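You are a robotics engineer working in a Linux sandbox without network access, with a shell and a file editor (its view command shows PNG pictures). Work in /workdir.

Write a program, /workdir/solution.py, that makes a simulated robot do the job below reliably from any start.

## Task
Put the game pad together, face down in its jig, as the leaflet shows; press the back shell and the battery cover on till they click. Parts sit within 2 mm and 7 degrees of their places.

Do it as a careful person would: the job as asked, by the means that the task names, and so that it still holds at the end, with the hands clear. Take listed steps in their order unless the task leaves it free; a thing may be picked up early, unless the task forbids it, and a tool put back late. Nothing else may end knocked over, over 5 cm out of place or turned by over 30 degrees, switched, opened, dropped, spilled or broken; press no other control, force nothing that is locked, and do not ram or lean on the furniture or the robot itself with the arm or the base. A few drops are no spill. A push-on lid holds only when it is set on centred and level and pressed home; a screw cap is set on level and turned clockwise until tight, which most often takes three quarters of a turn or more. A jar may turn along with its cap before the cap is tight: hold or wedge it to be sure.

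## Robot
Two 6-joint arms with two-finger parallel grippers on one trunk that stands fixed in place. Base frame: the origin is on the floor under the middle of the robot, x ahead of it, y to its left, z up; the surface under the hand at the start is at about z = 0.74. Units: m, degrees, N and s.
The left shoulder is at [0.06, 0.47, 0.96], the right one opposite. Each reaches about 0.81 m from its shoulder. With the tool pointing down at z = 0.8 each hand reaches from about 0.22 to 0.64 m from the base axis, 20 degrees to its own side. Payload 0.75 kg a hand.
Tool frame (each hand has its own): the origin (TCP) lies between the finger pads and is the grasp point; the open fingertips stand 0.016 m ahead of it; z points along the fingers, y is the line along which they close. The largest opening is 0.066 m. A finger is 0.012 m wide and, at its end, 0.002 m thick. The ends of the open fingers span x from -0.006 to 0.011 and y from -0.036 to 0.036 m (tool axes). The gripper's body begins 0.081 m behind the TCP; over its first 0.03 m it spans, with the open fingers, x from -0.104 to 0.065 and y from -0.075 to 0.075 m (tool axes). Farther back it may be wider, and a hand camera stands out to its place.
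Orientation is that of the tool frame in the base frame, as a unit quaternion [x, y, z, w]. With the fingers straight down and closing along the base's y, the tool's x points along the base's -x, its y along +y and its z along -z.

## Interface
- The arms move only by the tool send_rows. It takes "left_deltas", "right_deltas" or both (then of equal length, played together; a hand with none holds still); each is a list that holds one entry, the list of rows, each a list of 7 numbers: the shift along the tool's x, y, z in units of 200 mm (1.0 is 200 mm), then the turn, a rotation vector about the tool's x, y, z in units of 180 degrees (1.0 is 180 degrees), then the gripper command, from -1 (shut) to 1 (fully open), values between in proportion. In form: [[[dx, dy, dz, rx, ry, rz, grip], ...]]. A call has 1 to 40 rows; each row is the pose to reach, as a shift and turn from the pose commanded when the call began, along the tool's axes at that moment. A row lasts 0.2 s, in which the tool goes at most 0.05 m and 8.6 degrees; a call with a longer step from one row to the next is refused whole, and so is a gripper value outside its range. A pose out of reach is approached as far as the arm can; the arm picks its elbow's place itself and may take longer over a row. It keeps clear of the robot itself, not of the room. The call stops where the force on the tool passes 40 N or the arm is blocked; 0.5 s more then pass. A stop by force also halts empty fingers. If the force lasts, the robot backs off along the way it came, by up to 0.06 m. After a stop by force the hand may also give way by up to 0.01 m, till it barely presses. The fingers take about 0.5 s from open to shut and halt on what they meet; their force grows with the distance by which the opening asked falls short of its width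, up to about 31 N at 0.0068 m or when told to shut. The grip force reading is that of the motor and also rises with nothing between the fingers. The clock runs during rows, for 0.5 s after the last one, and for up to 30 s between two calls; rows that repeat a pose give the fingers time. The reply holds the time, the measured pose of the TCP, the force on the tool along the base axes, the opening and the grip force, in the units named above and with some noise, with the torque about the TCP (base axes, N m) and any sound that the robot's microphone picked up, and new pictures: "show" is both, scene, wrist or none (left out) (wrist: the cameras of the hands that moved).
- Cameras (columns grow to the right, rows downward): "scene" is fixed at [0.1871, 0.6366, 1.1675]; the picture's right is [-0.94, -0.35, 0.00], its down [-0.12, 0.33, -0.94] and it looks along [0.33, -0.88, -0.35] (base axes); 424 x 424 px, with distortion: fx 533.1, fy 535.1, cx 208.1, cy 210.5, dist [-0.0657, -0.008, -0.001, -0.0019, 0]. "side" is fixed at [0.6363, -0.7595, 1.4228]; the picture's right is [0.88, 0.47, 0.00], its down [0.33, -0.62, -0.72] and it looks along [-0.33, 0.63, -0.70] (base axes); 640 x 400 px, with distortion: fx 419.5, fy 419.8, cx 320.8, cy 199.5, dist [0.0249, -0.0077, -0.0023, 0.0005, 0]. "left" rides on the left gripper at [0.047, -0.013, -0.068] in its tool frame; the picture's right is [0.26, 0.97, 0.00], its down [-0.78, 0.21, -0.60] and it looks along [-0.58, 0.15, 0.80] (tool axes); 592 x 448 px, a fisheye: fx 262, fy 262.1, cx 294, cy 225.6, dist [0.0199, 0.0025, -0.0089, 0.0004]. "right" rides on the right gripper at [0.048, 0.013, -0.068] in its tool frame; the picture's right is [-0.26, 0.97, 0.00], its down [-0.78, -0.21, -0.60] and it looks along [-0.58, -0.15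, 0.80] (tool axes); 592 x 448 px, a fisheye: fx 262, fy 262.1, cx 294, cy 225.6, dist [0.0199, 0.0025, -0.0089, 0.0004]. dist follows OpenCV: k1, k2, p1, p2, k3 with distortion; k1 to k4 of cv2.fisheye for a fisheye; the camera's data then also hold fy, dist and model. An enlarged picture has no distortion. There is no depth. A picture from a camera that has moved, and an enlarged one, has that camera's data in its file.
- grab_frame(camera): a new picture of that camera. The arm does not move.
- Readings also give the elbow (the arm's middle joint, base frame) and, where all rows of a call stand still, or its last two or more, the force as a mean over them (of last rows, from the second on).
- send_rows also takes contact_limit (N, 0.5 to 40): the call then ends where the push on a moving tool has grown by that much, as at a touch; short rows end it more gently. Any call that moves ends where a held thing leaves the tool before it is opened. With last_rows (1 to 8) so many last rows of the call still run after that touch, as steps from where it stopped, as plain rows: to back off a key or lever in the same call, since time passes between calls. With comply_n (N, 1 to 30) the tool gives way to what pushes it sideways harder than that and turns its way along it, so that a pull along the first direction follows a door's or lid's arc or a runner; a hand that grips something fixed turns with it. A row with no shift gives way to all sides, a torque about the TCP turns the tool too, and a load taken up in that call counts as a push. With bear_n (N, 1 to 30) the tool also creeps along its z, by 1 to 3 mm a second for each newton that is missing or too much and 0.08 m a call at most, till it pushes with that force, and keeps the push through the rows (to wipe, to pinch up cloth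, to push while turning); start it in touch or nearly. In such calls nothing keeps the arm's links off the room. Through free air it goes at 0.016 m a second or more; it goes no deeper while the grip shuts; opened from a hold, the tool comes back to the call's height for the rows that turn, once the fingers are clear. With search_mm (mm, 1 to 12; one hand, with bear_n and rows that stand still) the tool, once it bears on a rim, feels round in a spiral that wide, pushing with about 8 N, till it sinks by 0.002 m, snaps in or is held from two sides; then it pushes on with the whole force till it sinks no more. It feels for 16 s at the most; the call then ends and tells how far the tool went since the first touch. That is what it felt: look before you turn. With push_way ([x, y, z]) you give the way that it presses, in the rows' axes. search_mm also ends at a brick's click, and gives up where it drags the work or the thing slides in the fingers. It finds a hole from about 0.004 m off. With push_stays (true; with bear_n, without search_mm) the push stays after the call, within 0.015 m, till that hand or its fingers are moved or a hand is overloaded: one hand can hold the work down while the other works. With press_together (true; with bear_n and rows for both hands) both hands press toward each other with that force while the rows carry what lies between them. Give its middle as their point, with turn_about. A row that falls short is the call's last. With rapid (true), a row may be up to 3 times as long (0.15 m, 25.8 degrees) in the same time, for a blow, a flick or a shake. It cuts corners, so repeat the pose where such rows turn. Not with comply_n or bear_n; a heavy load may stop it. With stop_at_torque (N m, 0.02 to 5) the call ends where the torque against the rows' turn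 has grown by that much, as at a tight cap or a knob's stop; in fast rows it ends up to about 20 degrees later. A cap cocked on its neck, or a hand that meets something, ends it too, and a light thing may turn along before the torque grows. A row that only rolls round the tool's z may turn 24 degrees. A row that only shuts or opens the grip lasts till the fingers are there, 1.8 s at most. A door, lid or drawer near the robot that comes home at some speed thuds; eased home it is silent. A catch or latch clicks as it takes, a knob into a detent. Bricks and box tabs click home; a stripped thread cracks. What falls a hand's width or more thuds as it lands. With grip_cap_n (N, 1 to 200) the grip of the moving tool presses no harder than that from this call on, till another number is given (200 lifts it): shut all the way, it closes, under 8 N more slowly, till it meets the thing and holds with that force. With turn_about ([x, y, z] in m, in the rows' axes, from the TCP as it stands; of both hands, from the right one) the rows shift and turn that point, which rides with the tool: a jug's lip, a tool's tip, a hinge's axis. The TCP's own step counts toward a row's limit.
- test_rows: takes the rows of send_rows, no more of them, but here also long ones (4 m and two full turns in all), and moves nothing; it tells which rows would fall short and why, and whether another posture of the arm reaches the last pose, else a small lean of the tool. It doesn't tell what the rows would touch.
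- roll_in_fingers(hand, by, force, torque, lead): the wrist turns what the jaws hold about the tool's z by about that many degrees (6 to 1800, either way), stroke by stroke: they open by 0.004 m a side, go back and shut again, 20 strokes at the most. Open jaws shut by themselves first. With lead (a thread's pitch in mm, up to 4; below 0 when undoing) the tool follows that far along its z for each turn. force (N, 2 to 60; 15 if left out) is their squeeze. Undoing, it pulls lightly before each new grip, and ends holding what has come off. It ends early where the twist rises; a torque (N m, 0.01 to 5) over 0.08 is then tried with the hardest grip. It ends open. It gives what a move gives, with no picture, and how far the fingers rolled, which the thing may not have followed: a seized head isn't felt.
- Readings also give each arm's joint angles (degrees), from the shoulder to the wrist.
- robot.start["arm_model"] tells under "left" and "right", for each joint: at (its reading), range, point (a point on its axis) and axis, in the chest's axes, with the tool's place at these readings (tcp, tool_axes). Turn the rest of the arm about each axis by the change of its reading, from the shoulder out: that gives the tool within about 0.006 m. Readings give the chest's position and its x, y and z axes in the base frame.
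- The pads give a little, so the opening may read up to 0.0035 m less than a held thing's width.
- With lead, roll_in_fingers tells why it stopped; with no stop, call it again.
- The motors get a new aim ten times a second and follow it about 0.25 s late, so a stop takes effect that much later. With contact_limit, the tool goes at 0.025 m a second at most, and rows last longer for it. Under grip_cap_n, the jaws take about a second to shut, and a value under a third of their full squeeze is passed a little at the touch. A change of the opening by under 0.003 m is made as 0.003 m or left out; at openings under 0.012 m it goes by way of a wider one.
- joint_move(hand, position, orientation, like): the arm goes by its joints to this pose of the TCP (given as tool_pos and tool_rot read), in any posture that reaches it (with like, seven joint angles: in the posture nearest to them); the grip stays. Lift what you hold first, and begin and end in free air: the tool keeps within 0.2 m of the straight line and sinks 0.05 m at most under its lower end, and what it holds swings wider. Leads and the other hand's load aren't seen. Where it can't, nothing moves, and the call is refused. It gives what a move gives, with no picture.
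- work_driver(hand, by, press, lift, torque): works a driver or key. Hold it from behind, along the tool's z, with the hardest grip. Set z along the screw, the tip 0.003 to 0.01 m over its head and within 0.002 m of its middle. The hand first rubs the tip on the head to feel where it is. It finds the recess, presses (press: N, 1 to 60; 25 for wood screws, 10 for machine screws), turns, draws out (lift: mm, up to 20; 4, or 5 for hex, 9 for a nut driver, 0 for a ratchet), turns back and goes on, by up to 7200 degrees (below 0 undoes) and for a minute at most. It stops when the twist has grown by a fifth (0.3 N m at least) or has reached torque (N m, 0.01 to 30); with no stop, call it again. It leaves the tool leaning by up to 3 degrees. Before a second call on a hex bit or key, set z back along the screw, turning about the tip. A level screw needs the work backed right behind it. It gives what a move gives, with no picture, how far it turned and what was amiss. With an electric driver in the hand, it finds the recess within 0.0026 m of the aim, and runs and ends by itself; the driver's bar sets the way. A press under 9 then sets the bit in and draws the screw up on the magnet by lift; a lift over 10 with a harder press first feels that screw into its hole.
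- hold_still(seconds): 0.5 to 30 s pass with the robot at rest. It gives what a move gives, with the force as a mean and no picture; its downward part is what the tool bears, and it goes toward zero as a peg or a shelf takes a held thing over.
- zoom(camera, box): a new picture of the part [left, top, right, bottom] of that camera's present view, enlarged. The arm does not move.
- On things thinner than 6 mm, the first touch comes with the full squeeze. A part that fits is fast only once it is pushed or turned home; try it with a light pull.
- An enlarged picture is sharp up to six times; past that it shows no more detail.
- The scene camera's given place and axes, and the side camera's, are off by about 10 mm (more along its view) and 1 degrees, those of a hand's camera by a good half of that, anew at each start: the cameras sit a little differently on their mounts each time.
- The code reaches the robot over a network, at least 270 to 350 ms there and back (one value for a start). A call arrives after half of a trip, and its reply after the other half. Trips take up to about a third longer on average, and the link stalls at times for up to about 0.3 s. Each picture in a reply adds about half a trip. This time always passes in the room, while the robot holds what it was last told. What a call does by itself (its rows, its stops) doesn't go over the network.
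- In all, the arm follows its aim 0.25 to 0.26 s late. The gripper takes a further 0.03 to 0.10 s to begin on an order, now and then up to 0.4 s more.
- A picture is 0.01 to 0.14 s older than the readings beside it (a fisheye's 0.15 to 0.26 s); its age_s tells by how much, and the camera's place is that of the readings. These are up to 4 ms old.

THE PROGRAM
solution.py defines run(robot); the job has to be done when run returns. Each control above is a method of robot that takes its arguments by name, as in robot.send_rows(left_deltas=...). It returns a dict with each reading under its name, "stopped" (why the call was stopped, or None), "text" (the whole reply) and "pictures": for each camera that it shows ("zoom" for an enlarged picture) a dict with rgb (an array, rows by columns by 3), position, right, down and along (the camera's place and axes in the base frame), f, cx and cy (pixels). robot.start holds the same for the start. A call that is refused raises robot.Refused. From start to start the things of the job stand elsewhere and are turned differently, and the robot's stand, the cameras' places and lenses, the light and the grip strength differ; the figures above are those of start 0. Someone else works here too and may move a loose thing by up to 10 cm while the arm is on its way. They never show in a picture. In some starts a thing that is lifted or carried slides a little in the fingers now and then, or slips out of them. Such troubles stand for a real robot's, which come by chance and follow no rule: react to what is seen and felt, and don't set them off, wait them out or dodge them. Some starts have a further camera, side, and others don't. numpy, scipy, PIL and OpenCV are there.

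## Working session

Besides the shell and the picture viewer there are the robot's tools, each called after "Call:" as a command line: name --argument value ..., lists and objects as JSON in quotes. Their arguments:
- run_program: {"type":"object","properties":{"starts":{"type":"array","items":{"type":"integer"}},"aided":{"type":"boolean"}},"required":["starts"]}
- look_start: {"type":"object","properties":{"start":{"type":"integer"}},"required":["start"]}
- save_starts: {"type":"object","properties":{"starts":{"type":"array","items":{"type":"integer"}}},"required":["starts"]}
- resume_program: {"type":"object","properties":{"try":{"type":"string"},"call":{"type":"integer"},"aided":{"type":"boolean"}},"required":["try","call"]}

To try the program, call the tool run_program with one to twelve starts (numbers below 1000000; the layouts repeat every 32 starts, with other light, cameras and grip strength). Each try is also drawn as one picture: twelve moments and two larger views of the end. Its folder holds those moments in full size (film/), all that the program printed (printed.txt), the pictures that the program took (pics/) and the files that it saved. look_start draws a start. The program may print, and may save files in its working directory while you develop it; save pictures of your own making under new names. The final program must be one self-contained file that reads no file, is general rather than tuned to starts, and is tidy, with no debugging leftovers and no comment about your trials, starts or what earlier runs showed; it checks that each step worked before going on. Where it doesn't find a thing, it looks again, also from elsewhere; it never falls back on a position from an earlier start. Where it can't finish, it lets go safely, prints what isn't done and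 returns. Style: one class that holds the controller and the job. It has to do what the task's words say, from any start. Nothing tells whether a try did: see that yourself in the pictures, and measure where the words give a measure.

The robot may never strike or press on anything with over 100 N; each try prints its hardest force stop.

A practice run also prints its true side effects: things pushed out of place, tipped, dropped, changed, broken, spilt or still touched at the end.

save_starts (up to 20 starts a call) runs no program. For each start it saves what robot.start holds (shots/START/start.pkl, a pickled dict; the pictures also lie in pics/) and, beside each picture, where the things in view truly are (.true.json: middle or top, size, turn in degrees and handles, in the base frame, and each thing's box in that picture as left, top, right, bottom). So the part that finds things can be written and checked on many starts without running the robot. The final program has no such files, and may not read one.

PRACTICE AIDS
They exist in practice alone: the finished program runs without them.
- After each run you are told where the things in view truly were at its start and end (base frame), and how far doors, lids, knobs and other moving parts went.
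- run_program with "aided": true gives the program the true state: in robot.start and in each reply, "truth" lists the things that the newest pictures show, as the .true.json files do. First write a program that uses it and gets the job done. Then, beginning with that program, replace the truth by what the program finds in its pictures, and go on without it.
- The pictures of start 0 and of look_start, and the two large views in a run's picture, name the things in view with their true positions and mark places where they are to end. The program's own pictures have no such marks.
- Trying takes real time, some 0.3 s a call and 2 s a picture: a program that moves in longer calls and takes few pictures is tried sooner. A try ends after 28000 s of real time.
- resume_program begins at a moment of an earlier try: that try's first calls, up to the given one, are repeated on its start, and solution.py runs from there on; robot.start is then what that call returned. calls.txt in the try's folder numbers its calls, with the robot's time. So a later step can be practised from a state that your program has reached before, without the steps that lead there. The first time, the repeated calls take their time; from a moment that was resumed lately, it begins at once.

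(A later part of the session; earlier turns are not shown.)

```bash
cd /workdir && sed -n 1,420p core.py
```

```text
"""Put the game pad together in its jig.

Lengths are in millimetres. A pose is a 4 x 4 matrix; a part's frame lies in the middle of its
underside, with x along its length and z up. A hand's frame lies between the ends of its
fingers, with the axes of the tool.
"""
from collections import Counter
from contextlib import suppress
from itertools import product
from types import SimpleNamespace as Record

import cv2
import numpy as np
from numpy.linalg import inv, norm
from scipy import ndimage
from scipy.optimize import least_squares, linprog
from scipy.spatial import ConvexHull
from scipy.spatial.transform import Rotation


# ---------------------------------------------------------------------------- geometry

def rotation(vector):
    return cv2.Rodrigues(np.array(vector, float))[0]


def pose(position=(0, 0, 0), axes=np.eye(3)):
    matrix = np.eye(4)
    matrix[:3, :3], matrix[:3, 3] = axes, position
    return matrix


def flat(x=0, y=0, z=0, yaw=0):
    """A level pose, turned by yaw degrees."""
    return pose((x, y, z), rotation((0, 0, np.radians(yaw))))


def downward(position, heading, tilt):
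    """A hand pose with the fingers leaning from straight down toward the heading."""
    return flat(*position, heading) @ pose(axes=rotation((0, -np.radians(tilt), 0)) @ np.diag([-1.0, 1.0, -1.0]))


def step(change):
    """The pose for a small shift and rotation vector."""
    return pose(change[:3], rotation(change[3:]))


def difference(start, end):
    """The shift and rotation vector from start to end, in the axes of start."""
    relative = inv(start) @ end
    return np.r_[relative[:3, 3], Rotation.from_matrix(relative[:3, :3]).as_rotvec()]


def apply(matrix, points):
    return points @ matrix[:3, :3].T + matrix[:3, 3]


def spread(x, y, z, tilt, yaw, pitch=None):
    """The covariance of a pose from its standard deviations in millimetres and degrees."""
    return np.diag(np.r_[x, y, z, np.radians([tilt, pitch or tilt, yaw])] ** 2)


def carry_spread(covariance, placed):
    """The covariance of a pose in its own axes, from that of the frame in which it is placed."""
    back = placed[:3, :3].T
    adjoint = np.block([[back, back @ np.cross(placed[:3, 3], np.eye(3))], [np.zeros((3, 3)), back]])
    return adjoint @ covariance @ adjoint.T


def lean(matrix):
    """By how many degrees a pose's z leans from the upright."""
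    return np.degrees(np.arccos(np.clip(matrix[..., 2, 2], -1, 1)))


def yaw_of(matrix):
    """By how many degrees a pose's x is turned about the upright."""
    return np.degrees(np.arctan2(matrix[1, 0], matrix[0, 0]))


def lowest_tip(hand):
    """The height of the lowest corner of the fingertips."""
    return hand[2, 3] - 5 * abs(hand[2, 0])


def wrap(angle):
    return (angle + np.pi) % (2 * np.pi) - np.pi


def ramp(value, low, high):
    return np.clip((value - low) / (high - low), 0, 1)


def merit(fit):
    return fit.good, fit.fair, fit.score


def disc(radius):
    return cv2.getStructuringElement(cv2.MORPH_ELLIPSE, (2 * radius + 1,) * 2)


def outline(length, width, radius, z, at=(0, 0), corner_points=9):
    """The points of a level rectangle with round corners."""
    points = []
    for quarter, signs in enumerate([(1, 1), (-1, 1), (-1, -1), (1, -1)]):
        angles = (quarter + np.linspace(0, 1, corner_points)) * np.pi / 2
        centre = np.multiply(signs, (length / 2 - radius, width / 2 - radius)) + at
        points.append(centre + radius * np.c_[np.cos(angles), np.sin(angles)])
    points = np.vstack(points)
    return np.c_[points, np.full(len(points), z)]


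def circle(radius, z, at=(0, 0)):
    return outline(2 * radius, 2 * radius, radius, z, at)


def solid(*outlines, hollow=False):
    """The convex body round some outlines. A hollow one hides nothing."""
    points = np.vstack(outlines)
    planes = np.unique(ConvexHull(points).equations.round(5), axis=0)
    return Record(points=points, planes=planes, hollow=hollow)


def block(length, width, radius, bottom, top, at=(0, 0), bevels=(0, 0), corner_points=9, hollow=False):
    """An upright body, bevelled at the bottom and at the top."""
    levels = [(bevels[0], bottom), (0, bottom + bevels[0]), (0, top - bevels[1]), (bevels[1], top)]
    return solid(*[outline(length - 2 * inset, width - 2 * inset, max(radius - inset, 0.3 * radius), z, at,
                           corner_points) for inset, z in levels], hollow=hollow)


def peg(radius, bottom, top, at=(0, 0), bevels=(0, 0)):
    return block(2 * radius, 2 * radius, radius, bottom, top, at, bevels)


def surface(shape, placed):
    """The corner points of a shape at a pose."""
    return apply(placed, np.vstack([body.points for body in shape.solids]))


def postures(shape):
    """The poses in which a shape can rest on level ground, with its middle over the origin; upright first."""
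    profile = surface(shape, np.eye(4))[:, 1:]
    hull, poses = ConvexHull(profile), []
    for (y, z, offset), (a, b) in zip(hull.equations, hull.simplices):
        if y > -0.01 and norm(profile[a] - profile[b]) > 5.5:
            axes = rotation((-np.arctan2(y, -z), 0, 0))
            poses.append(pose((0, -axes[1, 2] * shape.size[2] / 2, -offset), axes))
    return sorted(poses, key=lean)


# ---------------------------------------------------------------------------- the parts

PINS = [(-24, -18), (24, -18), (-60, 18), (60, 18)]
CATCHES = [(14, 3, (0, -26)), (14, 3, (0, 26)), (3, 14, (-70, 0)), (3, 14, (70, 0))]
DIAMOND = np.array([(12, 0), (0, 12), (-12, 0), (0, -12)])
CROSS = [(x, y) for a, b in [(1, 0), (0, 1), (-1, 0), (0, -1)]
         for x, y in np.array([(13.88, -4.88), (13.88, 4.88), (4.88, 4.88)]) @ [(a, b), (-b, a)]]


# Solids give a part's outline. Marks are borders of its colour and creases are other sharp edges.
SHAPES = {
    'front shell': Record(
        size=(146, 58, 19),
        solids=[block(146, 58, 14.1, 14.9, 19, hollow=True)]
        + [solid(circle(1.5, 18.7, at), circle(1.5, 25.5, at), circle(0.6, 28, at)) for at in PINS],
        marks=[circle(5.64, 16, at) for at in DIAMOND + (42, 0)] + [circle(3.87, 16, (x, -6)) for x in (-9, 9)]
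        + [np.array([(x - 42, y, 16) for x, y in CROSS])],
        creases=[outline(142, 54, 12.1, 19)]),
    'button': Record(
        size=(13, 13, 11.5), marks=[], creases=[circle(6.62, 11), circle(6.62, 8.9), circle(4, 0)],
        solids=[peg(6.62, 8.9, 11.6, bevels=(0, 0.6)), solid(circle(4, 0), circle(5.3, 1.6), circle(5.3, 8.9))]),
    'key': Record(
        size=(31, 31, 11.5), marks=[], creases=[circle(15.55, 10.8)],
        solids=[peg(15.55, 8.5, 11.5, bevels=(0, 0.7))]
        + [block(*sides, 0.1, 0, 8.5, bevels=(0.9, 0), corner_points=2) for sides in [(27.1, 9.1), (9.1, 27.1)]]),
    'strip': Record(
        size=(32, 11, 10.4), marks=[], creases=[outline(31.85, 11, 3, 10.1)],
        solids=[block(31.85, 11, 3, 8, 10.4, bevels=(0.4, 0.3))]
        + [peg(3.55, 0, 8, (x, 0), bevels=(0.6, 0)) for x in (-9, 9)]),
    'rubber': Record(
        size=(44, 44, 4), solids=[block(43.9, 43.9, 5.1, 0, 2.45)], creases=[outline(43.9, 43.9, 5.1, 2.45)],
        marks=[circle(2.62, 3.25, at) for at in DIAMOND] + [circle(2, 2.45, (x, -x)) for x in (-18, 18)]),
    'board': Record(
        size=(132, 46, 7), solids=[block(132.1, 45.9, 6, 0.9, 1.5)], creases=[],
        marks=[circle(2, 1.5, at) for at in PINS]),
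    'back shell': Record(
        size=(146, 58, 18),
        solids=[block(146, 58, 14.1, 0, 13.7, bevels=(0, 0.3)), block(46, 29.9, 2, 13.7, 18, hollow=True)],
        marks=[outline(5.1, 6.1, 0.1, 13.9, (x, 0)) for x in (-6.5, 6.5)],
        creases=[outline(42, 26, 0.3, 18), outline(145.7, 57.7, 14, 13.6)]),
    'battery': Record(
        size=(41, 25, 9), marks=[], creases=[],
        solids=[block(40.75, 24.8, 0.9, 0, 9, bevels=(0.7, 0.7), corner_points=2)]),
    'cover': Record(
        size=(50, 34, 12), marks=[], creases=[outline(46.4, 30.4, 0.5, 0), outline(50.3, 34.3, 2.6, 10.5)],
        solids=[block(50.3, 34.3, 2.6, 0, 11.9, bevels=(0, 0.8))]),
}

# What each kind of part looks like: its shape and its colour.
KINDS = {
    'front shell': ('front shell', 'teal'), 'direction key': ('key', 'dark'), 'start strip': ('strip', 'dark'),
    'orange button': ('button', 'orange'), 'cream button': ('button', 'cream'), 'rubber': ('rubber', 'white'),
    'board': ('board', 'green'), 'back shell': ('back shell', 'teal'), 'battery': ('battery', 'yellow'),
    'cover': ('cover', 'teal'),
}

TOPPLING = ('direction key', 'start strip', 'orange button', 'cream button', 'cover')

# The turns at which a part has the same outline, though its holes lie elsewhere.
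LIKE_TURNS = dict.fromkeys(KINDS, (0,)) | {'rubber': (0, 90), 'board': (0, 180)}

# The jig with the front shell in it, from the outside in, for keeping the fingers clear.
JIG = [outline(193.5, 79.2, 2, 4.8), outline(158.8, 70.8, 18, 14.9), outline(146, 58, 14, 19), outline(142, 54, 12, 16),
       *[outline(length, width, 0.5, 23, at) for length, width, at in CATCHES], *[circle(1.5, 28, at) for at in PINS]]

FLOOR = block(146, 58, 14, 1, 16)

# How each shape may be gripped: the force, the heights of the fingertips in its frame (the first is
# preferred) and the grips, each as the hand's heading, the width between the fingers and a shift along the heading.
ALL_ROUND = range(0, 360, 15)
GRIPS = {
    'button': (24, (6.4, 7.5, 8.7), [(heading, 13, 0) for heading in ALL_ROUND]),
    'key': (24, (6.6, 7.5, 8.5), [(heading, 31, 0) for heading in ALL_ROUND]),
    'strip': (24, (6, 7, 8), [(90, 32, 0), (90, 32, 2.5), (270, 32, 0), (270, 32, 2.5), (0, 11, 0), (180, 11, 0)]),
    'rubber': (12, (-2, 0), [(heading, 44, shift) for heading in (0, 90, 180, 270) for shift in (0, -8)]),
    'board': (16, (-2, 0), [(heading, 46, shift) for heading in (0, 180) for shift in (18, -18, -35)]),
    'back shell': (16, (6,), [(heading, 58, shift) for heading in (0, 180) for shift in (0, -15, -30)]),
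    'battery': (16, (4.5,), [(0, 25, 0), (90, 41, 0), (180, 25, 0), (270, 41, 0)]),
    'cover': (12, (5,), [(0, 34, 0), (90, 50, 0), (180, 34, 0), (270, 50, 0)]),
}

# Where each shape may be pressed on.
PRESS_SPOTS = {
    'button': [(x, y, 11.5) for x, y in DIAMOND / 4], 'key': [(x, y, 11.5) for x, y in DIAMOND / 2],
    'strip': [(-7, 0, 10.4), (7, 0, 10.4)],
    'rubber': [(-10, 10, 2.5), (10, -10, 2.5)], 'board': [(-48, -4, 1.5), (48, -4, 1.5)],
    'back shell': [(0, 0, 13.9), (-50, 0, 13.7), (50, 0, 13.7)], 'battery': [(-10, 0, 9), (10, 0, 9)],
    'cover': [(0, 0, 11.9), (-14, 0, 11.9), (14, 0, 11.9)],
}

# The leaflet's steps: the part, what it goes onto, its seat there, the turns at which it fits,
# how far above the seat it begins to engage and whether it has to click.
STEPS = [Record(kind=kind, base=base, seat=seat, turns=turns, entry=entry, clicks=clicks)
         for kind, base, seat, turns, entry, clicks in [
    ('direction key', 'front shell', flat(-42, 0, 7.5), (0, 90, 180, 270), 8.5, False),
    ('start strip', 'front shell', flat(0, -6, 8), (0, 180), 8, False),
    ('orange button', 'front shell', flat(30, 0, 7.4), ALL_ROUND, 8.6, False),
    ('orange button', 'front shell', flat(42, -12, 7.4), ALL_ROUND, 8.6, False),
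    ('cream button', 'front shell', flat(42, 12, 7.4), ALL_ROUND, 8.6, False),
    ('cream button', 'front shell', flat(54, 0, 7.4), ALL_ROUND, 8.6, False),
    ('rubber', 'front shell', flat(-42, 0, 19), (0, 180), 9, False),
    ('rubber', 'front shell', flat(42, 0, 19), (90, 270), 9, False),
    ('board', 'front shell', flat(0, 0, 23), (0,), 5, False),
    ('back shell', 'front shell', flat(0, 0, 19), (0, 180), 4.5, True),
    ('battery', 'back shell', flat(0, 0, 13.9), (0, 180), 4.1, False),
    ('cover', 'back shell', flat(0, 0, 13.7), (0, 180), 4.5, True),
]]

TABLE_HEIGHT = 740.0
REST_HEIGHT = 13.5
WORK_RADIUS = 420.0                                          # how far from the jig parts are sought and laid
MAP_CORNER, MAP_SIZE = np.array([200, -560]), (600, 1120)    # the top view: 1 mm a cell, rows along x
JOINTS = [0, 1, 3, 4, 5, 6]                                  # the readings that belong to real joints
SHOULDER, BEND, WRIST = 1, 4, [3, 4, 5]
FULL_OPENING = 66.0
VIEW_SHIFTS = [(0, 0), (-55, -35), (35, 55)]                 # for each round of wide pictures
WRIST_TO_TIPS = 216.0
ARM_LENGTH = 606.0
PICK_GAP, RELEASE_GAP = 9.0, 4.0                             # how much wider than a part the fingers open
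GOOD_MATCH, FAIR_MATCH = 0.84, 0.7                           # shares of a part's edges that a picture must show
CROSSING = 70.0                                              # at this height a held part clears the game pad
TOPPLED = 35.0                                               # degrees of lean
RIGHTING_TILTS = range(-40, 60, 10)
RELAY_COST = 9.0
MAX_REACH = 585.0                                            # from the shoulder to the wrist
LEEWAY = 10.0                                                # by how much an arm may exceed its limits at need
SHOULDER_LEVEL = np.radians(80.5)                            # the shoulder's reading with the upper arm level
TRUNK_FRONT = 258.0                                          # how far ahead a low hand must stay


class Unreachable(RuntimeError):
    """The arm cannot take a pose."""


class GamePadAssembler:
    """Controls both arms and does the job."""

    def __init__(self, robot):
        self.robot = robot
        self.arms = [self.describe_arm(name) for name in ('left', 'right')]
        self.busy = self.arms[1]  # the arm that has the middle of the table
        self.table = TABLE_HEIGHT
        self.shell = None       # the front shell's record, as for a part
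        self.parts = []         # the loose ones
        self.fitted = []
        self.sightings = []     # (arm, joint angles, pose of the shell in the camera's frame)
        self.clicked = False    # whether a catch was heard to take since the last part was picked up
        self.misses = 0         # how often in a row the hand has failed to pick up a part
        self.mat = None         # which map cells belong to the work area
        self.clutter = None     # how high the things that are no parts may stand, per map cell

    # ------------------------------------------------------------------------ kinematics

    def describe_arm(self, name):
        start = self.robot.start
        model, chest = start['arm_model'][name], np.array(start['chest position'])
        axes = np.array(model['axis'])[JOINTS]
        points = (np.array(model['point'])[JOINTS] + chest) * 1000
        arm = Record(
            name=name, side=1 if name == 'left' else -1, axes=axes / norm(axes, axis=1)[:, None], points=points,
            shoulder=points[1], zero=np.radians(model['at'])[JOINTS], limits=np.radians(model['range'])[JOINTS],
            home=pose((model['tcp'] + chest) * 1000, Rotation.from_matrix(np.transpose(model['tool_axes'])).as_matrix()),
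            aim=None, grip=FULL_OPENING, bias=np.zeros(6), slack=np.zeros(6), errors=np.zeros(12), white=None)
        arm.limits[3], arm.limits[BEND, 0] = (-2, 2), np.radians(6)    # a straight wrist may flip over
        self.read(arm, start)
        picture = start['pictures'][name]
        camera = Rotation.from_matrix(np.transpose([picture['right'], picture['down'], picture['along']]))
        arm.mount = inv(self.forward(arm, arm.q)[0]) @ pose(np.multiply(picture['position'], 1000), camera.as_matrix())
        arm.tips = inv(arm.mount) @ flat(3, 0, 16)
        return arm

    @staticmethod
    def forward(arm, q):
        """The tool's pose and Jacobian at the given joint readings."""
        chain, axes, points = np.eye(4), [], []
        for axis, point, angle in zip(arm.axes, arm.points, q - arm.zero):
            axes.append(chain[:3, :3] @ axis)
            points.append(apply(chain, point))
            turn = rotation(axis * angle)
            chain = chain @ pose(point - turn @ point, turn)
        tool = chain @ arm.home
        return tool, np.vstack([np.cross(axes, tool[:3, 3] - points).T, np.transpose(axes)])

    def tool_error(self, arm, q, goal):
        tool, jacobian = self.forward(arm, q)
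        turn = Rotation.from_matrix(goal[:3, :3] @ tool[:3, :3].T).as_rotvec()
        return np.r_[goal[:3, 3] - tool[:3, 3], turn], jacobian

    def inverse(self, arm, goal, q):
        for _ in range(30):
            error, jacobian = self.tool_error(arm, q, goal)
            if norm(error[:3]) < 0.005 and norm(error[3:]) < 2e-5:
                return q
            change = np.linalg.lstsq(jacobian, error, rcond=1e-6)[0]
            q = q + change * min(1, 0.2 / np.abs(change).max())
        raise Unreachable('a pose is out of reach')

    def camera_pose(self, arm, q, errors=None):
        """Where the hand camera truly is, given the errors of the joints' zeros and of its mount."""
        errors = arm.errors if errors is None else errors
        return self.forward(arm, q + errors[:6])[0] @ arm.mount @ step(errors[6:])

    def hand_pose(self, arm):
        return self.camera_pose(arm, arm.q) @ arm.tips

    def joints_for(self, arm, hand, near):
        tool = hand @ inv(arm.mount @ step(arm.errors[6:]) @ arm.tips)
        q = self.inverse(arm, tool, near + arm.errors[:6]) - arm.errors[:6]
        if (q < np.minimum(arm.limits[:, 0], arm.q - 0.01)).any() or (q > np.maximum(arm.limits[:, 1], arm.q + 0.01)).any():
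            raise Unreachable('a pose is beyond the range of a joint')
        return q

    @staticmethod
    def reach(arm, hands):
        """How far the wrist is from the shoulder at these hand poses."""
        return norm(hands[..., :3, 3] - WRIST_TO_TIPS * hands[..., :3, 2] - arm.shoulder, axis=-1)

    @staticmethod
    def bearings(arm, hands):
        """The direction from the shoulder to the hand, and the hand's heading from that direction."""
        azimuth = np.arctan2(hands[..., 1, 3] - arm.shoulder[1], hands[..., 0, 3] - arm.shoulder[0])
        return azimuth, wrap(np.arctan2(-hands[..., 0, 1], hands[..., 1, 1]) - azimuth)

    def strain(self, arm, hands, leeway=0):
        """How awkward the hand poses are for the arm; infinite where it must not go."""
        reach, turn = self.reach(arm, hands), np.degrees(self.bearings(arm, hands)[1])
        wrist = hands[..., :3, 3] - WRIST_TO_TIPS * hands[..., :3, 2] - arm.shoulder
        out = norm(wrist[..., :2], axis=-1)
        elbow, rise = np.arccos(np.clip(reach / ARM_LENGTH, 0, 1)), np.arctan2(wrist[..., 2], out)
        outward = (wrist[..., :2] * hands[..., :2, 2]).sum(-1) / out
        bend = np.degrees(np.arctan2(-hands[..., 2, 2], outward) - elbow + rise - arm.errors[BEND])
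        travel = np.degrees(arm.limits[SHOULDER, 1] + arm.errors[SHOULDER] - SHOULDER_LEVEL + elbow + rise)
        room = hands[..., 0, 3] - 110 * hands[..., 0, 2].clip(0) + 0.3 * (hands[..., 2, 3] - self.table) - TRUNK_FRONT
        cost = (((reach - 520).clip(0) / 20) ** 2 + (turn / 80) ** 2 + ((25 - bend).clip(0) / 10) ** 2
                + (2 - travel).clip(0) ** 2 + ((20 - room).clip(0) / 8) ** 2)
        allowed = ((reach < MAX_REACH + leeway) & (np.abs(turn) < 135 + leeway) & (bend > 10 - leeway / 4) & (bend < 100)
                   & (travel > 0.8 - leeway / 12) & (room > -leeway / 3))
        return np.where(allowed, cost, np.inf)

    # ------------------------------------------------------------------------ motion

    def read(self, arm, reply):
        """Take the arm's state from a reply. The joint and tool readings together beat their rounding."""
        q = np.radians(reply[f'{arm.name}_joint angles'])[JOINTS]
        tool = pose(np.multiply(reply[f'{arm.name}_tool_pos'], 1000),
                    Rotation.from_quat(reply[f'{arm.name}_tool_rot']).as_matrix())
        error, jacobian = self.tool_error(arm, q, tool)
        weights = 1 / np.repeat([0.1, 7e-4], 3)
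        system = np.vstack([jacobian * weights[:, None], np.eye(6) / 5.5e-4])
        arm.q = q + np.linalg.lstsq(system, np.r_[error * weights, np.zeros(6)], rcond=None)[0]
        arm.opening = reply[f'{arm.name}_opening'] * 1000

    def dead_band(self, arm, q):
        """How far each joint sags from its aim, and how far the aim must lead to overcome its friction."""
        lever = norm((self.forward(arm, q)[0][:3, 3] - arm.shoulder)[:2]) / 1000
        sag = np.radians([0, 2.8 * lever, 0.32, 0, 0.07, 0]) + arm.bias
        return sag, np.radians([0.16, 0.55 + 1.3 * lever, 0.47, 0.1, 0.2, 0.15]) + arm.slack

    def take_aim(self, arm):
        """Command the arm to stay where it is, so that the commanded pose is known."""
        arm.aim = self.forward(arm, arm.q - self.dead_band(arm, arm.q)[0])[0]
        self.read(arm, self.robot.joint_move(hand=arm.name, position=(arm.aim[:3, 3] / 1000).tolist(),
                                             orientation=Rotation.from_matrix(arm.aim[:3, :3]).as_quat().tolist()))

    def unflip(self, arm):
        """Bring a wrist that has flipped over back to its usual posture, well above the table."""
        self.send(arm, [flat(z=100) @ arm.aim])
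        usual = arm.q * (1, 1, 1, 1, -1, 1) - np.pi * np.sign(arm.q) * (0, 0, 0, 1, 0, 1)
        self.follow(arm, list(np.linspace(arm.q, usual, 24)), touching=True)

    def send(self, arm, aims, **options):
```

```bash
cd /workdir && sed -n 420,820p core.py
```

```text
    def send(self, arm, aims, **options):
        """Play the tool poses as rows. Returns the last reply; a stop drops the rows after it."""
        rows = []
        for aim in aims:
            last = rows[-1] if rows else arm.aim
            change = difference(last, aim)
            count = int(max(norm(change[:3]) / 45, norm(change[3:]) / 0.14)) + 1
            rows += [last @ step(change * (i + 1) / count) for i in range(count)]
        for batch in np.array_split(rows, -(-len(rows) // 40)):
            deltas = [[*(difference(arm.aim, row) / np.repeat([200, np.pi], 3)).tolist(),
                       2 * float(arm.grip) / FULL_OPENING - 1] for row in batch]
            reply = self.robot.send_rows(**{f'{arm.name}_deltas': [deltas]}, **options)
            self.read(arm, reply)
            self.clicked |= any(sound in reply['text'] for sound in ('snap', 'click'))
            arm.aim = batch[-1]
            astray = difference(self.forward(arm, arm.q)[0], arm.aim)
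            if 'out of reach' in reply['text']:
                self.take_aim(arm)
                raise Unreachable('the arm falls short of a pose')
            if reply['stopped'] or norm(astray[:3]) > 60 or norm(astray[3:]) > 0.25:
                self.take_aim(arm)
                break
        return reply

    def drawn_in(self, arm, hand, *others):
        """The hand pose, drawn toward the shoulder if it lies beyond the usual reach and that of the other poses."""
        excess = max(0, self.reach(arm, hand) - max(MAX_REACH, *self.reach(arm, np.array(others))))
        inward = (arm.shoulder - hand[:3, 3])[:2]
        return flat(*excess * inward / norm(inward)) @ hand

    def line(self, arm, start, end, pace):
        """Hand poses along a straight line, at most pace apart and closer toward its ends."""
        swing = sum(self.bearings(arm, end)) - sum(self.bearings(arm, start))
        tilt = difference(start, pose(axes=rotation((0, 0, -swing))) @ end)[3:]
        shift = end[:3, 3] - start[:3, 3]
        count = int(1.5 * max(norm(shift) / pace, abs(swing) / 0.12, norm(tilt) / 0.09)) + 1
        hands = [pose(start[:3, 3] + shift * share, rotation((0, 0, swing * share)) @ start[:3, :3] @ rotation(tilt * share))
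                 for share in (1 - np.cos(np.linspace(0, np.pi, count + 1)[1:])) / 2]
        return np.array([self.drawn_in(arm, hand, start, end) for hand in hands])

    def route(self, arm, waypoints, pace):
        """Joint angles along straight lines through the hand poses."""
        path = [arm.q]
        for start, end in zip([self.hand_pose(arm), *waypoints], waypoints):
            for hand in self.line(arm, start, end, pace):
                q = self.joints_for(arm, hand, path[-1])
                path += list(np.linspace(path[-1], q, int(np.abs(q - path[-1]).max() / 0.2) + 2)[1:])
        return path

    def follow(self, arm, path, touching):
        """Take the joints along a path.

        The aim leads each joint by its friction. At the end it goes to the middle of the dead
        band, where the joint does not creep. Free moves also refine the dead band's model.
        """
        aims, lead = [], np.zeros(6)
        for before, q in zip(path, path[1:]):
            sag, band = self.dead_band(arm, q)
            lead = np.clip(lead + 15 * (q - before), -band, band)
            if not aims:
                aims.append(before - sag + 0.8 * lead)
            aims.append(q - sag + lead)
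        aims += [aims[-1], path[-1] - sag]
        reply = self.send(arm, [self.forward(arm, q)[0] for q in aims])
        if not touching and not reply['stopped']:
            miss = np.clip(arm.q - path[-1], -0.006, 0.006)
            arm.bias += 0.15 * miss
            arm.slack = np.clip(arm.slack - 0.05 * miss * lead / band, -0.001, 0.003)
        return reply

    def move(self, arm, *waypoints, pace=35, touching=False):
        return self.follow(arm, self.route(arm, waypoints, pace), touching)

    def creep(self, arm, goal, point, joints, touching=False, stir=0, drift=(0, 0)):
        """Make a small move with only some joints, while friction holds the others.

        The point that rides with the hand goes where the goal pose has it; the wrist alone cannot
        set its height. With stir, the wrist then feels round in a spiral, out to that radius and
        back, and makes up for the drift that the soft arm shows when it presses on something.
        """
        hand = self.hand_pose(arm)
        now = apply(hand @ inv(goal), point)
        tool, jacobian = self.forward(arm, arm.q + arm.errors[:6])
        jacobian[:3] += np.cross(jacobian[3:].T, now - tool[:3, 3]).T

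        def turns(change, moving):
            weights = np.array([1, 1, SHOULDER in moving, 12, 12, 60])
            return np.eye(6)[:, moving] @ np.linalg.pinv((jacobian[:, moving].T * weights).T) @ (change * weights)

        end = arm.q + turns(np.r_[point - now, hand[:3, :3] @ difference(hand, goal)[3:]], joints)
        path = list(np.linspace(arm.q, end, int(norm(point - now) / 1.5) + 2))
        if stir:
            turn = np.arange(32) / 8
            spiral = stir * np.interp(turn, (0, 1.5, 4), (0.3, 1, 0.1)) * np.exp(2j * np.pi * turn) - complex(*drift)
            path += [end + turns(np.r_[spot.real, spot.imag, np.zeros(4)], WRIST) for spot in spiral]
        return self.follow(arm, path, touching)

    def travel(self, arm, goal, height=CROSSING):
        """Go to a pose, crossing the table with the fingertips at least that far above it.

        Where the wrist cannot swing straight round, it takes an easy posture on the way.
        """
        if arm.q[BEND] < 0:
            self.unflip(arm)
        here = self.hand_pose(arm)
        if norm((goal - here)[:2, 3]) < 15 and norm(difference(here, goal)[3:]) < 0.2:
            height = max(here[2, 3], goal[2, 3]) - self.table
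        start, end = (self.drawn_in(arm, flat(z=max(0, self.table + height - hand[2, 3])) @ hand, hand)
                      for hand in (here, goal))
        try:
            self.move(arm, start, end, goal)
        except Unreachable:
            middle = self.easiest_hand((start + end)[:3, 3] / 2 + (0, 0, 50), 0, [arm])[1]
            self.move(arm, start, middle, end, goal)

    def set_grip(self, arm, opening, **options):
        arm.grip = float(np.clip(opening, 0, FULL_OPENING))
        self.send(arm, [arm.aim], **options)

    def park(self, arm):
        self.travel(arm, downward((310, arm.side * 330, self.table + 190), 0, 0), 130)

    # ------------------------------------------------------------------------ pictures

    def photograph(self, arm, points=None):
        """A picture from the hand camera: the whole view, or enlarged round the given points."""
        if points is None:
            picture = self.robot.grab_frame(camera=arm.name)['pictures'][arm.name]
        else:
            wide = self.robot.start['pictures'][arm.name]
            height, width = wide['rgb'].shape[:2]
            pixels = self.project(Record(lens=wide), apply(inv(self.camera_pose(arm, arm.q)), points))
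            low, high = np.clip([pixels.min(0), pixels.max(0)], (60, 0), (width - 60, height))
            half = np.clip((high - low).max() / 2, 50, height / 2 - 20)
            centre = np.clip((low + high) / 2, half, np.subtract((width, height), half))
            box = [int(value) for value in np.r_[centre - half, centre + half]]
            picture = self.robot.zoom(camera=arm.name, box=box)['pictures']['zoom']
        return Record(arm=arm, q=arm.q, opening=arm.opening, lens=picture, rgb=picture['rgb'].astype(np.float32))

    @staticmethod
    def project(view, points):
        """The pixels of points that are given in the camera's frame."""
        lens = view.lens
        if lens.get('model') == 'fisheye':
            radius = np.maximum(norm(points[..., :2], axis=-1), 1e-9)
            angle = np.arctan2(radius, points[..., 2])
            scale = angle * np.polyval([*lens['dist'][::-1], 1], angle ** 2) / radius
        else:
            scale = 1 / np.maximum(points[..., 2], 1e-3)
        return points[..., :2] * scale[..., None] * lens['f'] + (lens['cx'], lens['cy'])

    @staticmethod
    def sample(image, pixels, border=cv2.BORDER_REPLICATE):
        return cv2.remap(image, pixels.astype(np.float32), None, cv2.INTER_LINEAR, borderMode=border)

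    @staticmethod
    def tints(rgb, blur=1.0):
        """The logarithms of red over green, of blue over green and of the brightness."""
        levels = np.log(cv2.GaussianBlur(rgb, (0, 0), blur) + 4)
        return np.dstack([levels[..., 0] - levels[..., 1], levels[..., 2] - levels[..., 1], levels.mean(2)])

    @staticmethod
    def commonest_tint(tints):
        """The tint that prevails among the bright pixels, which is the table's."""
        bright = tints[tints[:, 2] > np.percentile(tints[:, 2], 90) - 0.6]
        tint = np.median(bright, axis=0)
        for _ in range(5):
            tint = np.median(bright[norm(bright[:, :2] - tint[:2], axis=1) < 0.06], axis=0)
        return tint

    @staticmethod
    def colour_map(tints, colour):
        """How well each pixel matches a colour, from 0 to 1. The tints are relative to the table's."""
        red, blue, light = np.moveaxis(tints, 2, 0)
        warm = red - blue
        return {
            'table': lambda: ramp(np.hypot(red, blue), 0.05, 0.03) * ramp(light, -0.7, -0.5),
            'teal': lambda: ramp(red, -0.07, -0.16) * ramp(blue - 0.25 * red, -0.05, 0),
            'green': lambda: ramp(red, -0.04, -0.14) * ramp(blue - 0.25 * red, -0.02, -0.07),
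            'orange': lambda: ramp(red, 0.16, 0.26) * ramp(red + 0.7 * blue, 0.04, 0.1),
            'yellow': lambda: ramp(blue, -0.18, -0.3) * ramp(red + 0.6 * blue, 0, -0.05),
            'cream': lambda: ramp(warm + 0.4 * light.clip(0), 0.11, 0.17) * ramp(warm, 0.45, 0.35) * ramp(red, 0, 0.04),
            'white': lambda: ramp(red, 0.015, 0.035) * ramp(warm, 0.25, 0.15) * ramp(light, -0.5, -0.3),
            'dark': lambda: (ramp(light - 12 * red.clip(0, 0.05), -0.7, -0.85) * ramp(red, -0.14, -0.05)
                             * ramp(warm, 0.35, 0.2)),
        }[colour]().astype(np.float32)

    # ------------------------------------------------------------------------ fitting shapes to pictures

    @staticmethod
    def fingers(opening, length=60, margin=0.0):
        """The ends of both fingers, as bodies in the hand's frame."""
        corners = []
        for back in (-margin, length):
            near, far = 5.03 + 0.194 * back + margin, -5.03 - 0.342 * back - margin
            inner = opening / 2 - 0.08 + 0.095 * back - margin
            outer = opening / 2 + 1.42 + 0.459 * back + margin
            corners += [(x, y, -back) for x in (near, far) for y in (inner, outer)]
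        return [solid(np.multiply(corners, (1, side, 1))) for side in (1, -1)]

    @staticmethod
    def hidden(body, eye, points, behind=False):
        """Which points the body hides from the eye; with behind, also those that it stands behind."""
        normals, offsets = body.planes[:, :3], body.planes[:, 3] + 0.05
        slopes = (points - eye) @ normals.T
        crossings = -(normals @ eye + offsets) / np.where(np.abs(slopes) < 1e-9, 1e-9, slopes)
        enter = np.where(slopes < 0, crossings, 0).max(1)
        leave = np.where(slopes >= 0, crossings, np.inf).min(1)
        return enter < (leave if behind else np.minimum(leave, 1))

    def visible_edges(self, view, shape, placed, obstacles):
        """Points on the shape's edges that the camera sees at that pose in its frame.

        Returns the points, their pixels, the edges' normals in the picture (pointing away from
        the part's colour) and their types: 0 for an outline, 1 for a mark, 2 for a crease.
        """
        loops = []
        for body in shape.solids:
            rays = apply(placed, body.points)
            image = np.float32(rays[:, :2] / rays[:, 2:].clip(1))
            loops.append((body.points[cv2.convexHull(image, clockwise=True, returnPoints=False)[:, 0]], 0))
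        loops += [(loop[::-1], 1) for loop in shape.marks] + [(loop, 2) for loop in shape.creases]
        points, ahead, types = [], [], []
        for loop, kind in loops:
            loop = np.vstack([loop, loop[:1]])
            along = np.r_[0, np.cumsum(norm(np.diff(loop, axis=0), axis=1))]
            places = np.linspace(0.03, along[-1], int(np.clip(along[-1] / 0.8, 12, 200)), endpoint=False)
            for target, offset in ((points, 0), (ahead, 0.02)):
                target.append(np.transpose([np.interp(places + offset, along, column) for column in loop.T]))
            types.append(np.full(len(places), kind))
        points, ahead, types = np.vstack(points), np.vstack(ahead), np.concatenate(types)
        in_camera = apply(placed, points)
        pixels = self.project(view, in_camera)
        tangents = self.project(view, apply(placed, ahead)) - pixels
        normals = tangents[:, ::-1] * (-1, 1) / norm(tangents, axis=1)[:, None].clip(1e-9)
        seen = ((pixels > 4) & (pixels < np.subtract(view.rgb.shape[1::-1], 4))).all(1)
        for bodies, frame, behind in [(shape.solids, placed, False), *obstacles]:
            for body in bodies:
                if not body.hollow and seen.any():
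                    seen[seen] = ~self.hidden(body, inv(frame)[:3, 3], apply(inv(frame), in_camera[seen]), behind)
        return points[seen], pixels[seen], normals[seen], types[seen]

    def edge_offsets(self, image, pixels, normals, radius):
        """How far along its normal each edge truly lies, in pixels, and how distinct it is."""
        offsets = np.linspace(-1.3, 1.3, 41) * radius[:, None]
        profiles = np.mean([self.sample(image, (pixels + side * normals[:, ::-1] * (1, -1))[:, None]
                                        + offsets[..., None] * normals[:, None]) for side in (-1.5, 0, 1.5)], axis=0)
        if image.ndim == 2:
            response = ndimage.correlate1d(profiles, np.r_[np.ones(5), 0, -np.ones(5)] / 5, axis=1).clip(0)
        else:
            slopes = norm(np.gradient(profiles, axis=1), axis=2) / (offsets[:, 1:2] - offsets[:, :1])
            response = np.sqrt(slopes / 10)
        peaks = (response[:, 1:-1] >= response[:, 2:]) & (response[:, 1:-1] > response[:, :-2])
        nearness = np.exp(-(offsets / radius[:, None]) ** 2 * (0.5 if image.ndim == 2 else 1.0))
        scores = (response * nearness)[:, 1:-1] * peaks
        rows, best = np.arange(len(pixels)), scores.argmax(1) + 1
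        before, top, after = (response[rows, best + i] for i in (-1, 0, 1))
        fraction = np.clip(0.5 * (before - after) / np.minimum(before - 2 * top + after, -1e-6), -1, 1)
        return offsets[rows, best] + fraction * 0.065 * radius, ramp(top, 0.2, 0.6) * (scores.max(1) > 0)

    def refine(self, view, shape, start, guess, covariance, stages, obstacles):
        """Pull a shape's pose onto the picture's edges, in stages of (image, search radius).

        Returns the pose, the share of edge points that match and how many more match than miss.
        """
        placed, prior = start, inv(covariance)
        for image, radius in stages:
            points, pixels, normals, types = self.visible_edges(view, shape, placed, obstacles)
            if len(points) < 15:
                return Record(pose=guess, match=0.0, support=-np.inf)
            reach = np.maximum(radius * view.lens['f'] / apply(placed, points)[:, 2], 2.5)
            offsets, strength = self.edge_offsets(image, pixels, normals, reach)
            if image.ndim == 2:
                strength *= types <= (radius <= 4)
            strength *= min(1, (8 if radius > 1 else 50) / len(points))
            jacobian = np.transpose([((self.project(view, apply(placed @ step(change), points)) - pixels)
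                                      * normals).sum(1) for change in np.eye(6) * 1e-4]) * 1e4
            noise, change, pull = np.maximum(reach / 5, 0.7), np.zeros(6), prior @ difference(guess, placed)
            for softness in (4, 2, 1, 1, 1):
                misses = (offsets - jacobian @ change) / noise
                weights = strength / (1 + (misses / softness) ** 2) / noise ** 2
                change = np.linalg.solve((jacobian.T * weights) @ jacobian + prior, jacobian.T @ (weights * offsets) - pull)
            placed = placed @ step(change)
        matched = (strength > 0.3 * strength.max()) & (np.abs(misses) < 1.5)
        change = difference(guess, placed)
        return Record(pose=placed, match=matched.mean(), support=(2 * matched - 1).sum() - change @ prior @ change / 2)

    def fit(self, view, shape, colour, guess, covariance, obstacles=(), turns=(0,)):
        """Fit a shape to a picture, from a guess of its pose in the camera's frame.

        One search first follows the border of the part's colour, another only sharp edges. The
        better one is tried again at each of the turns (degrees) that the part may have. Besides
        what refine gives, the result tells how much of the part's top has the right colour.
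        """
        tints = self.tints(view.rgb, 1.5)
        tints -= np.r_[view.arm.white[:2], np.percentile(tints[..., 2], 80)].astype(np.float32)
        colours = self.colour_map(tints, colour)
        edges = cv2.GaussianBlur(np.sqrt(view.rgb / view.rgb.mean() * 30000), (0, 0), 0.8)
        doubt = np.sqrt(np.diag(covariance))
        widest = min(3 * doubt[:3].max() + doubt[3:].max() * shape.size[0], 0.7 * shape.size[0])
        fine = [(edges, radius) for radius in (1.2, 0.8, 0.5, 0.35, 0.3)]
        searches = [[(colours, radius) for radius in (30, 15, 15, 8, 8, 4, 4, 2) if radius <= widest],
                    [(edges, radius) for radius in (4, 4, 2.5, 2) if radius <= widest]]
        best = max((self.refine(view, shape, guess, guess, covariance, stages, obstacles)
                    for stages in [searches[0] + fine, searches[1] + fine, fine[1:]]), key=lambda result: result.support)
        others = [self.refine(view, shape, best.pose @ flat(yaw=turn), guess @ flat(yaw=turn), covariance, fine, obstacles)
                  for turn in turns[1:]]
        best = max([best, *others], key=lambda result: result.support)
        _, pixels, normals, types = self.visible_edges(view, shape, best.pose, obstacles)
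        inside = (pixels - normals * 1.5 * view.lens['f'] / best.pose[2, 3])[types == 0]
        best.tone = 1.0
        if len(inside):
            rim, middle = self.sample(colours, np.array([inside, (inside + inside.mean(0)) / 2])).mean(1)
            best.tone = min(rim, middle + 0.15)
        return best

    def finger_obstacles(self, view):
        return [(self.fingers(view.opening, margin=0.8), view.arm.tips, True)]

    @staticmethod
    def corners(shape, margin):
        length, width, height = shape.size
        return np.vstack([outline(length + 2 * margin, width + 2 * margin, width / 4 + margin, z, corner_points=3)
                          for z in (-margin / 2, height + margin / 2)])

    # ------------------------------------------------------------------------ finding things on the table

    def top_view(self, view, height):
        """The tints of a wide picture, laid flat on a level at that height above the table."""
        cells = np.moveaxis(np.indices(MAP_SIZE), 0, 2) + MAP_CORNER
        points = apply(inv(self.camera_pose(view.arm, view.q)), np.dstack([cells, np.full(MAP_SIZE, self.table + height)]))
        tints = self.tints(self.sample(view.rgb, self.project(view, points), cv2.BORDER_CONSTANT))
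        tints -= view.arm.white.astype(np.float32)
        bare = (np.hypot(tints[..., 0], tints[..., 1]) < 0.04) & (tints[..., 2] > -0.8)
        coarse = np.float32([np.where(bare, tints[..., 2], 0)[::4, ::4], bare[::4, ::4]])
        total, count = ndimage.gaussian_filter(coarse, (0, 6, 6))
        tints[..., 2] -= cv2.resize(total / (count + 1e-3), MAP_SIZE[::-1])
        return tints

    @staticmethod
    def dotted_squares(tints):
        """The outlines of rubbers in a top view, found by their four black dots."""
        spots = cv2.morphologyEx(tints[..., 2], cv2.MORPH_BLACKHAT, disc(5))
        wide, turns = cv2.dilate(spots, disc(1)), np.arange(0, 90, 7.5)
        scores = np.array([np.min([np.roll(wide, np.rint(dot).astype(int), (0, 1))
                                   for dot in 1.03 * DIAMOND @ flat(yaw=turn)[:2, :2].T], axis=0) for turn in turns])
        pale = (np.hypot(tints[..., 0], tints[..., 1]) < 0.2) & (tints[..., 2] > -0.6)
        labels, count = ndimage.label(ndimage.binary_dilation((scores.max(0) - spots > 0.5) & pale, iterations=2))
        squares = []
        for cell in ndimage.maximum_position(scores.max(0), labels, range(1, count + 1)):
            corners = apply(flat(*cell, 0, turns[scores[:, cell[0], cell[1]].argmax()]), outline(44, 44, 0, 0))
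            squares.append(np.rint(corners[:, None, 1::-1]).astype(np.int32))
        return squares

    def detect(self, view, kinds):
        """Patches in a wide picture that have the colour and size of these kinds of part.

        A plausible one also has the expected details and lies on the bare table or on the rest.
        """
        tints = self.top_view(view, 8)
        eye = self.camera_pose(view.arm, view.q)[:3, 3]
        table = self.colour_map(tints, 'table')
        ground = np.zeros(MAP_SIZE) if self.mat is None else self.ground_map(None)
        on_table = self.mat is None or self.mat.any(1)[:, None]
        found = []
        for kind in kinds:
            shape, colour = SHAPES[KINDS[kind][0]], KINDS[kind][1]
            mask = (self.colour_map(tints, colour) > 0.5) & on_table
            if kind == 'cover' and self.fitted:
                rays = apply(self.shell.pose, block(150, 62, 15, 10, 35).points) - eye
                mask &= ~self.footprint(eye + rays * (self.table + 8 - eye[2]) / rays[:, 2:])
            mask = ndimage.binary_opening(mask, iterations=6 if kind == 'direction key' else 2)
            contours = cv2.findContours(mask.astype(np.uint8), cv2.RETR_EXTERNAL, cv2.CHAIN_APPROX_NONE)[0]
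            for contour in [*contours, *(self.dotted_squares(tints) if kind == 'rubber' else ())]:
                (column, row), sides, angle = cv2.minAreaRect(contour)
                centre = np.add((row, column), MAP_CORNER)
                slant = norm(centre - eye[:2]) / (eye[2] - self.table)
                base = min(self.map_value(ground, centre), 40)
                size = (np.sort(sides)[::-1] + 1) * (1 - max(base - 8, 0) / (eye[2] - self.table))
                excess = (size - shape.size[:2]) / (5 + 0.09 * np.array(shape.size[:2]))
                excess /= np.where(excess > 0, 1 + slant, 1)
                fill = cv2.contourArea(contour) / max(sides[0] * sides[1], 1)
                if abs(excess[0]) > 1.3 or not -2.5 < excess[1] < 1.5 or fill < 0.45 or slant > 2:
                    continue
                patch = cv2.drawContours(np.zeros(MAP_SIZE, np.uint8), [contour], 0, 1, -1)
                distance = cv2.distanceTransform(1 - patch, cv2.DIST_L2, 3)
                surround, beyond = (table[(distance > near) & (distance < near + 6)].mean() for near in (4, 28))
                pierced = (norm(np.argwhere(patch > mask) - (row, column), axis=1) > 25).sum() > 25
                light = tints[cv2.erode(patch, np.ones((9, 9))) > 0, 2]
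                plausible = np.abs(excess).max() < 1 and fill > 0.6 and {
                    'rubber': len(light) and np.median(light) - light.min() > 0.5, 'board': True,
                    'front shell': pierced and beyond > 0.45 and surround < 0.65,
                    'back shell': surround > 0.45 and not pierced}.get(kind, surround > 0.45)
                if kind in ('rubber', 'board') and surround < 0.75 and not ground[distance < 10].any():
                    base = REST_HEIGHT
                seen_at = base + (17 if kind == 'front shell' else 0.55 * shape.size[2])
                centre += (eye[:2] - centre) * (seen_at - 8) / (eye[2] - self.table - 8)
                yaw = 90 - angle if sides[0] > sides[1] else -angle
                found.append(Record(kind=kind, shape=shape, colour=colour, pose=flat(*centre, self.table + base, yaw),
                                    plausible=plausible, doubt=slant + norm(excess) + 3 * (not plausible)))
        return found
```

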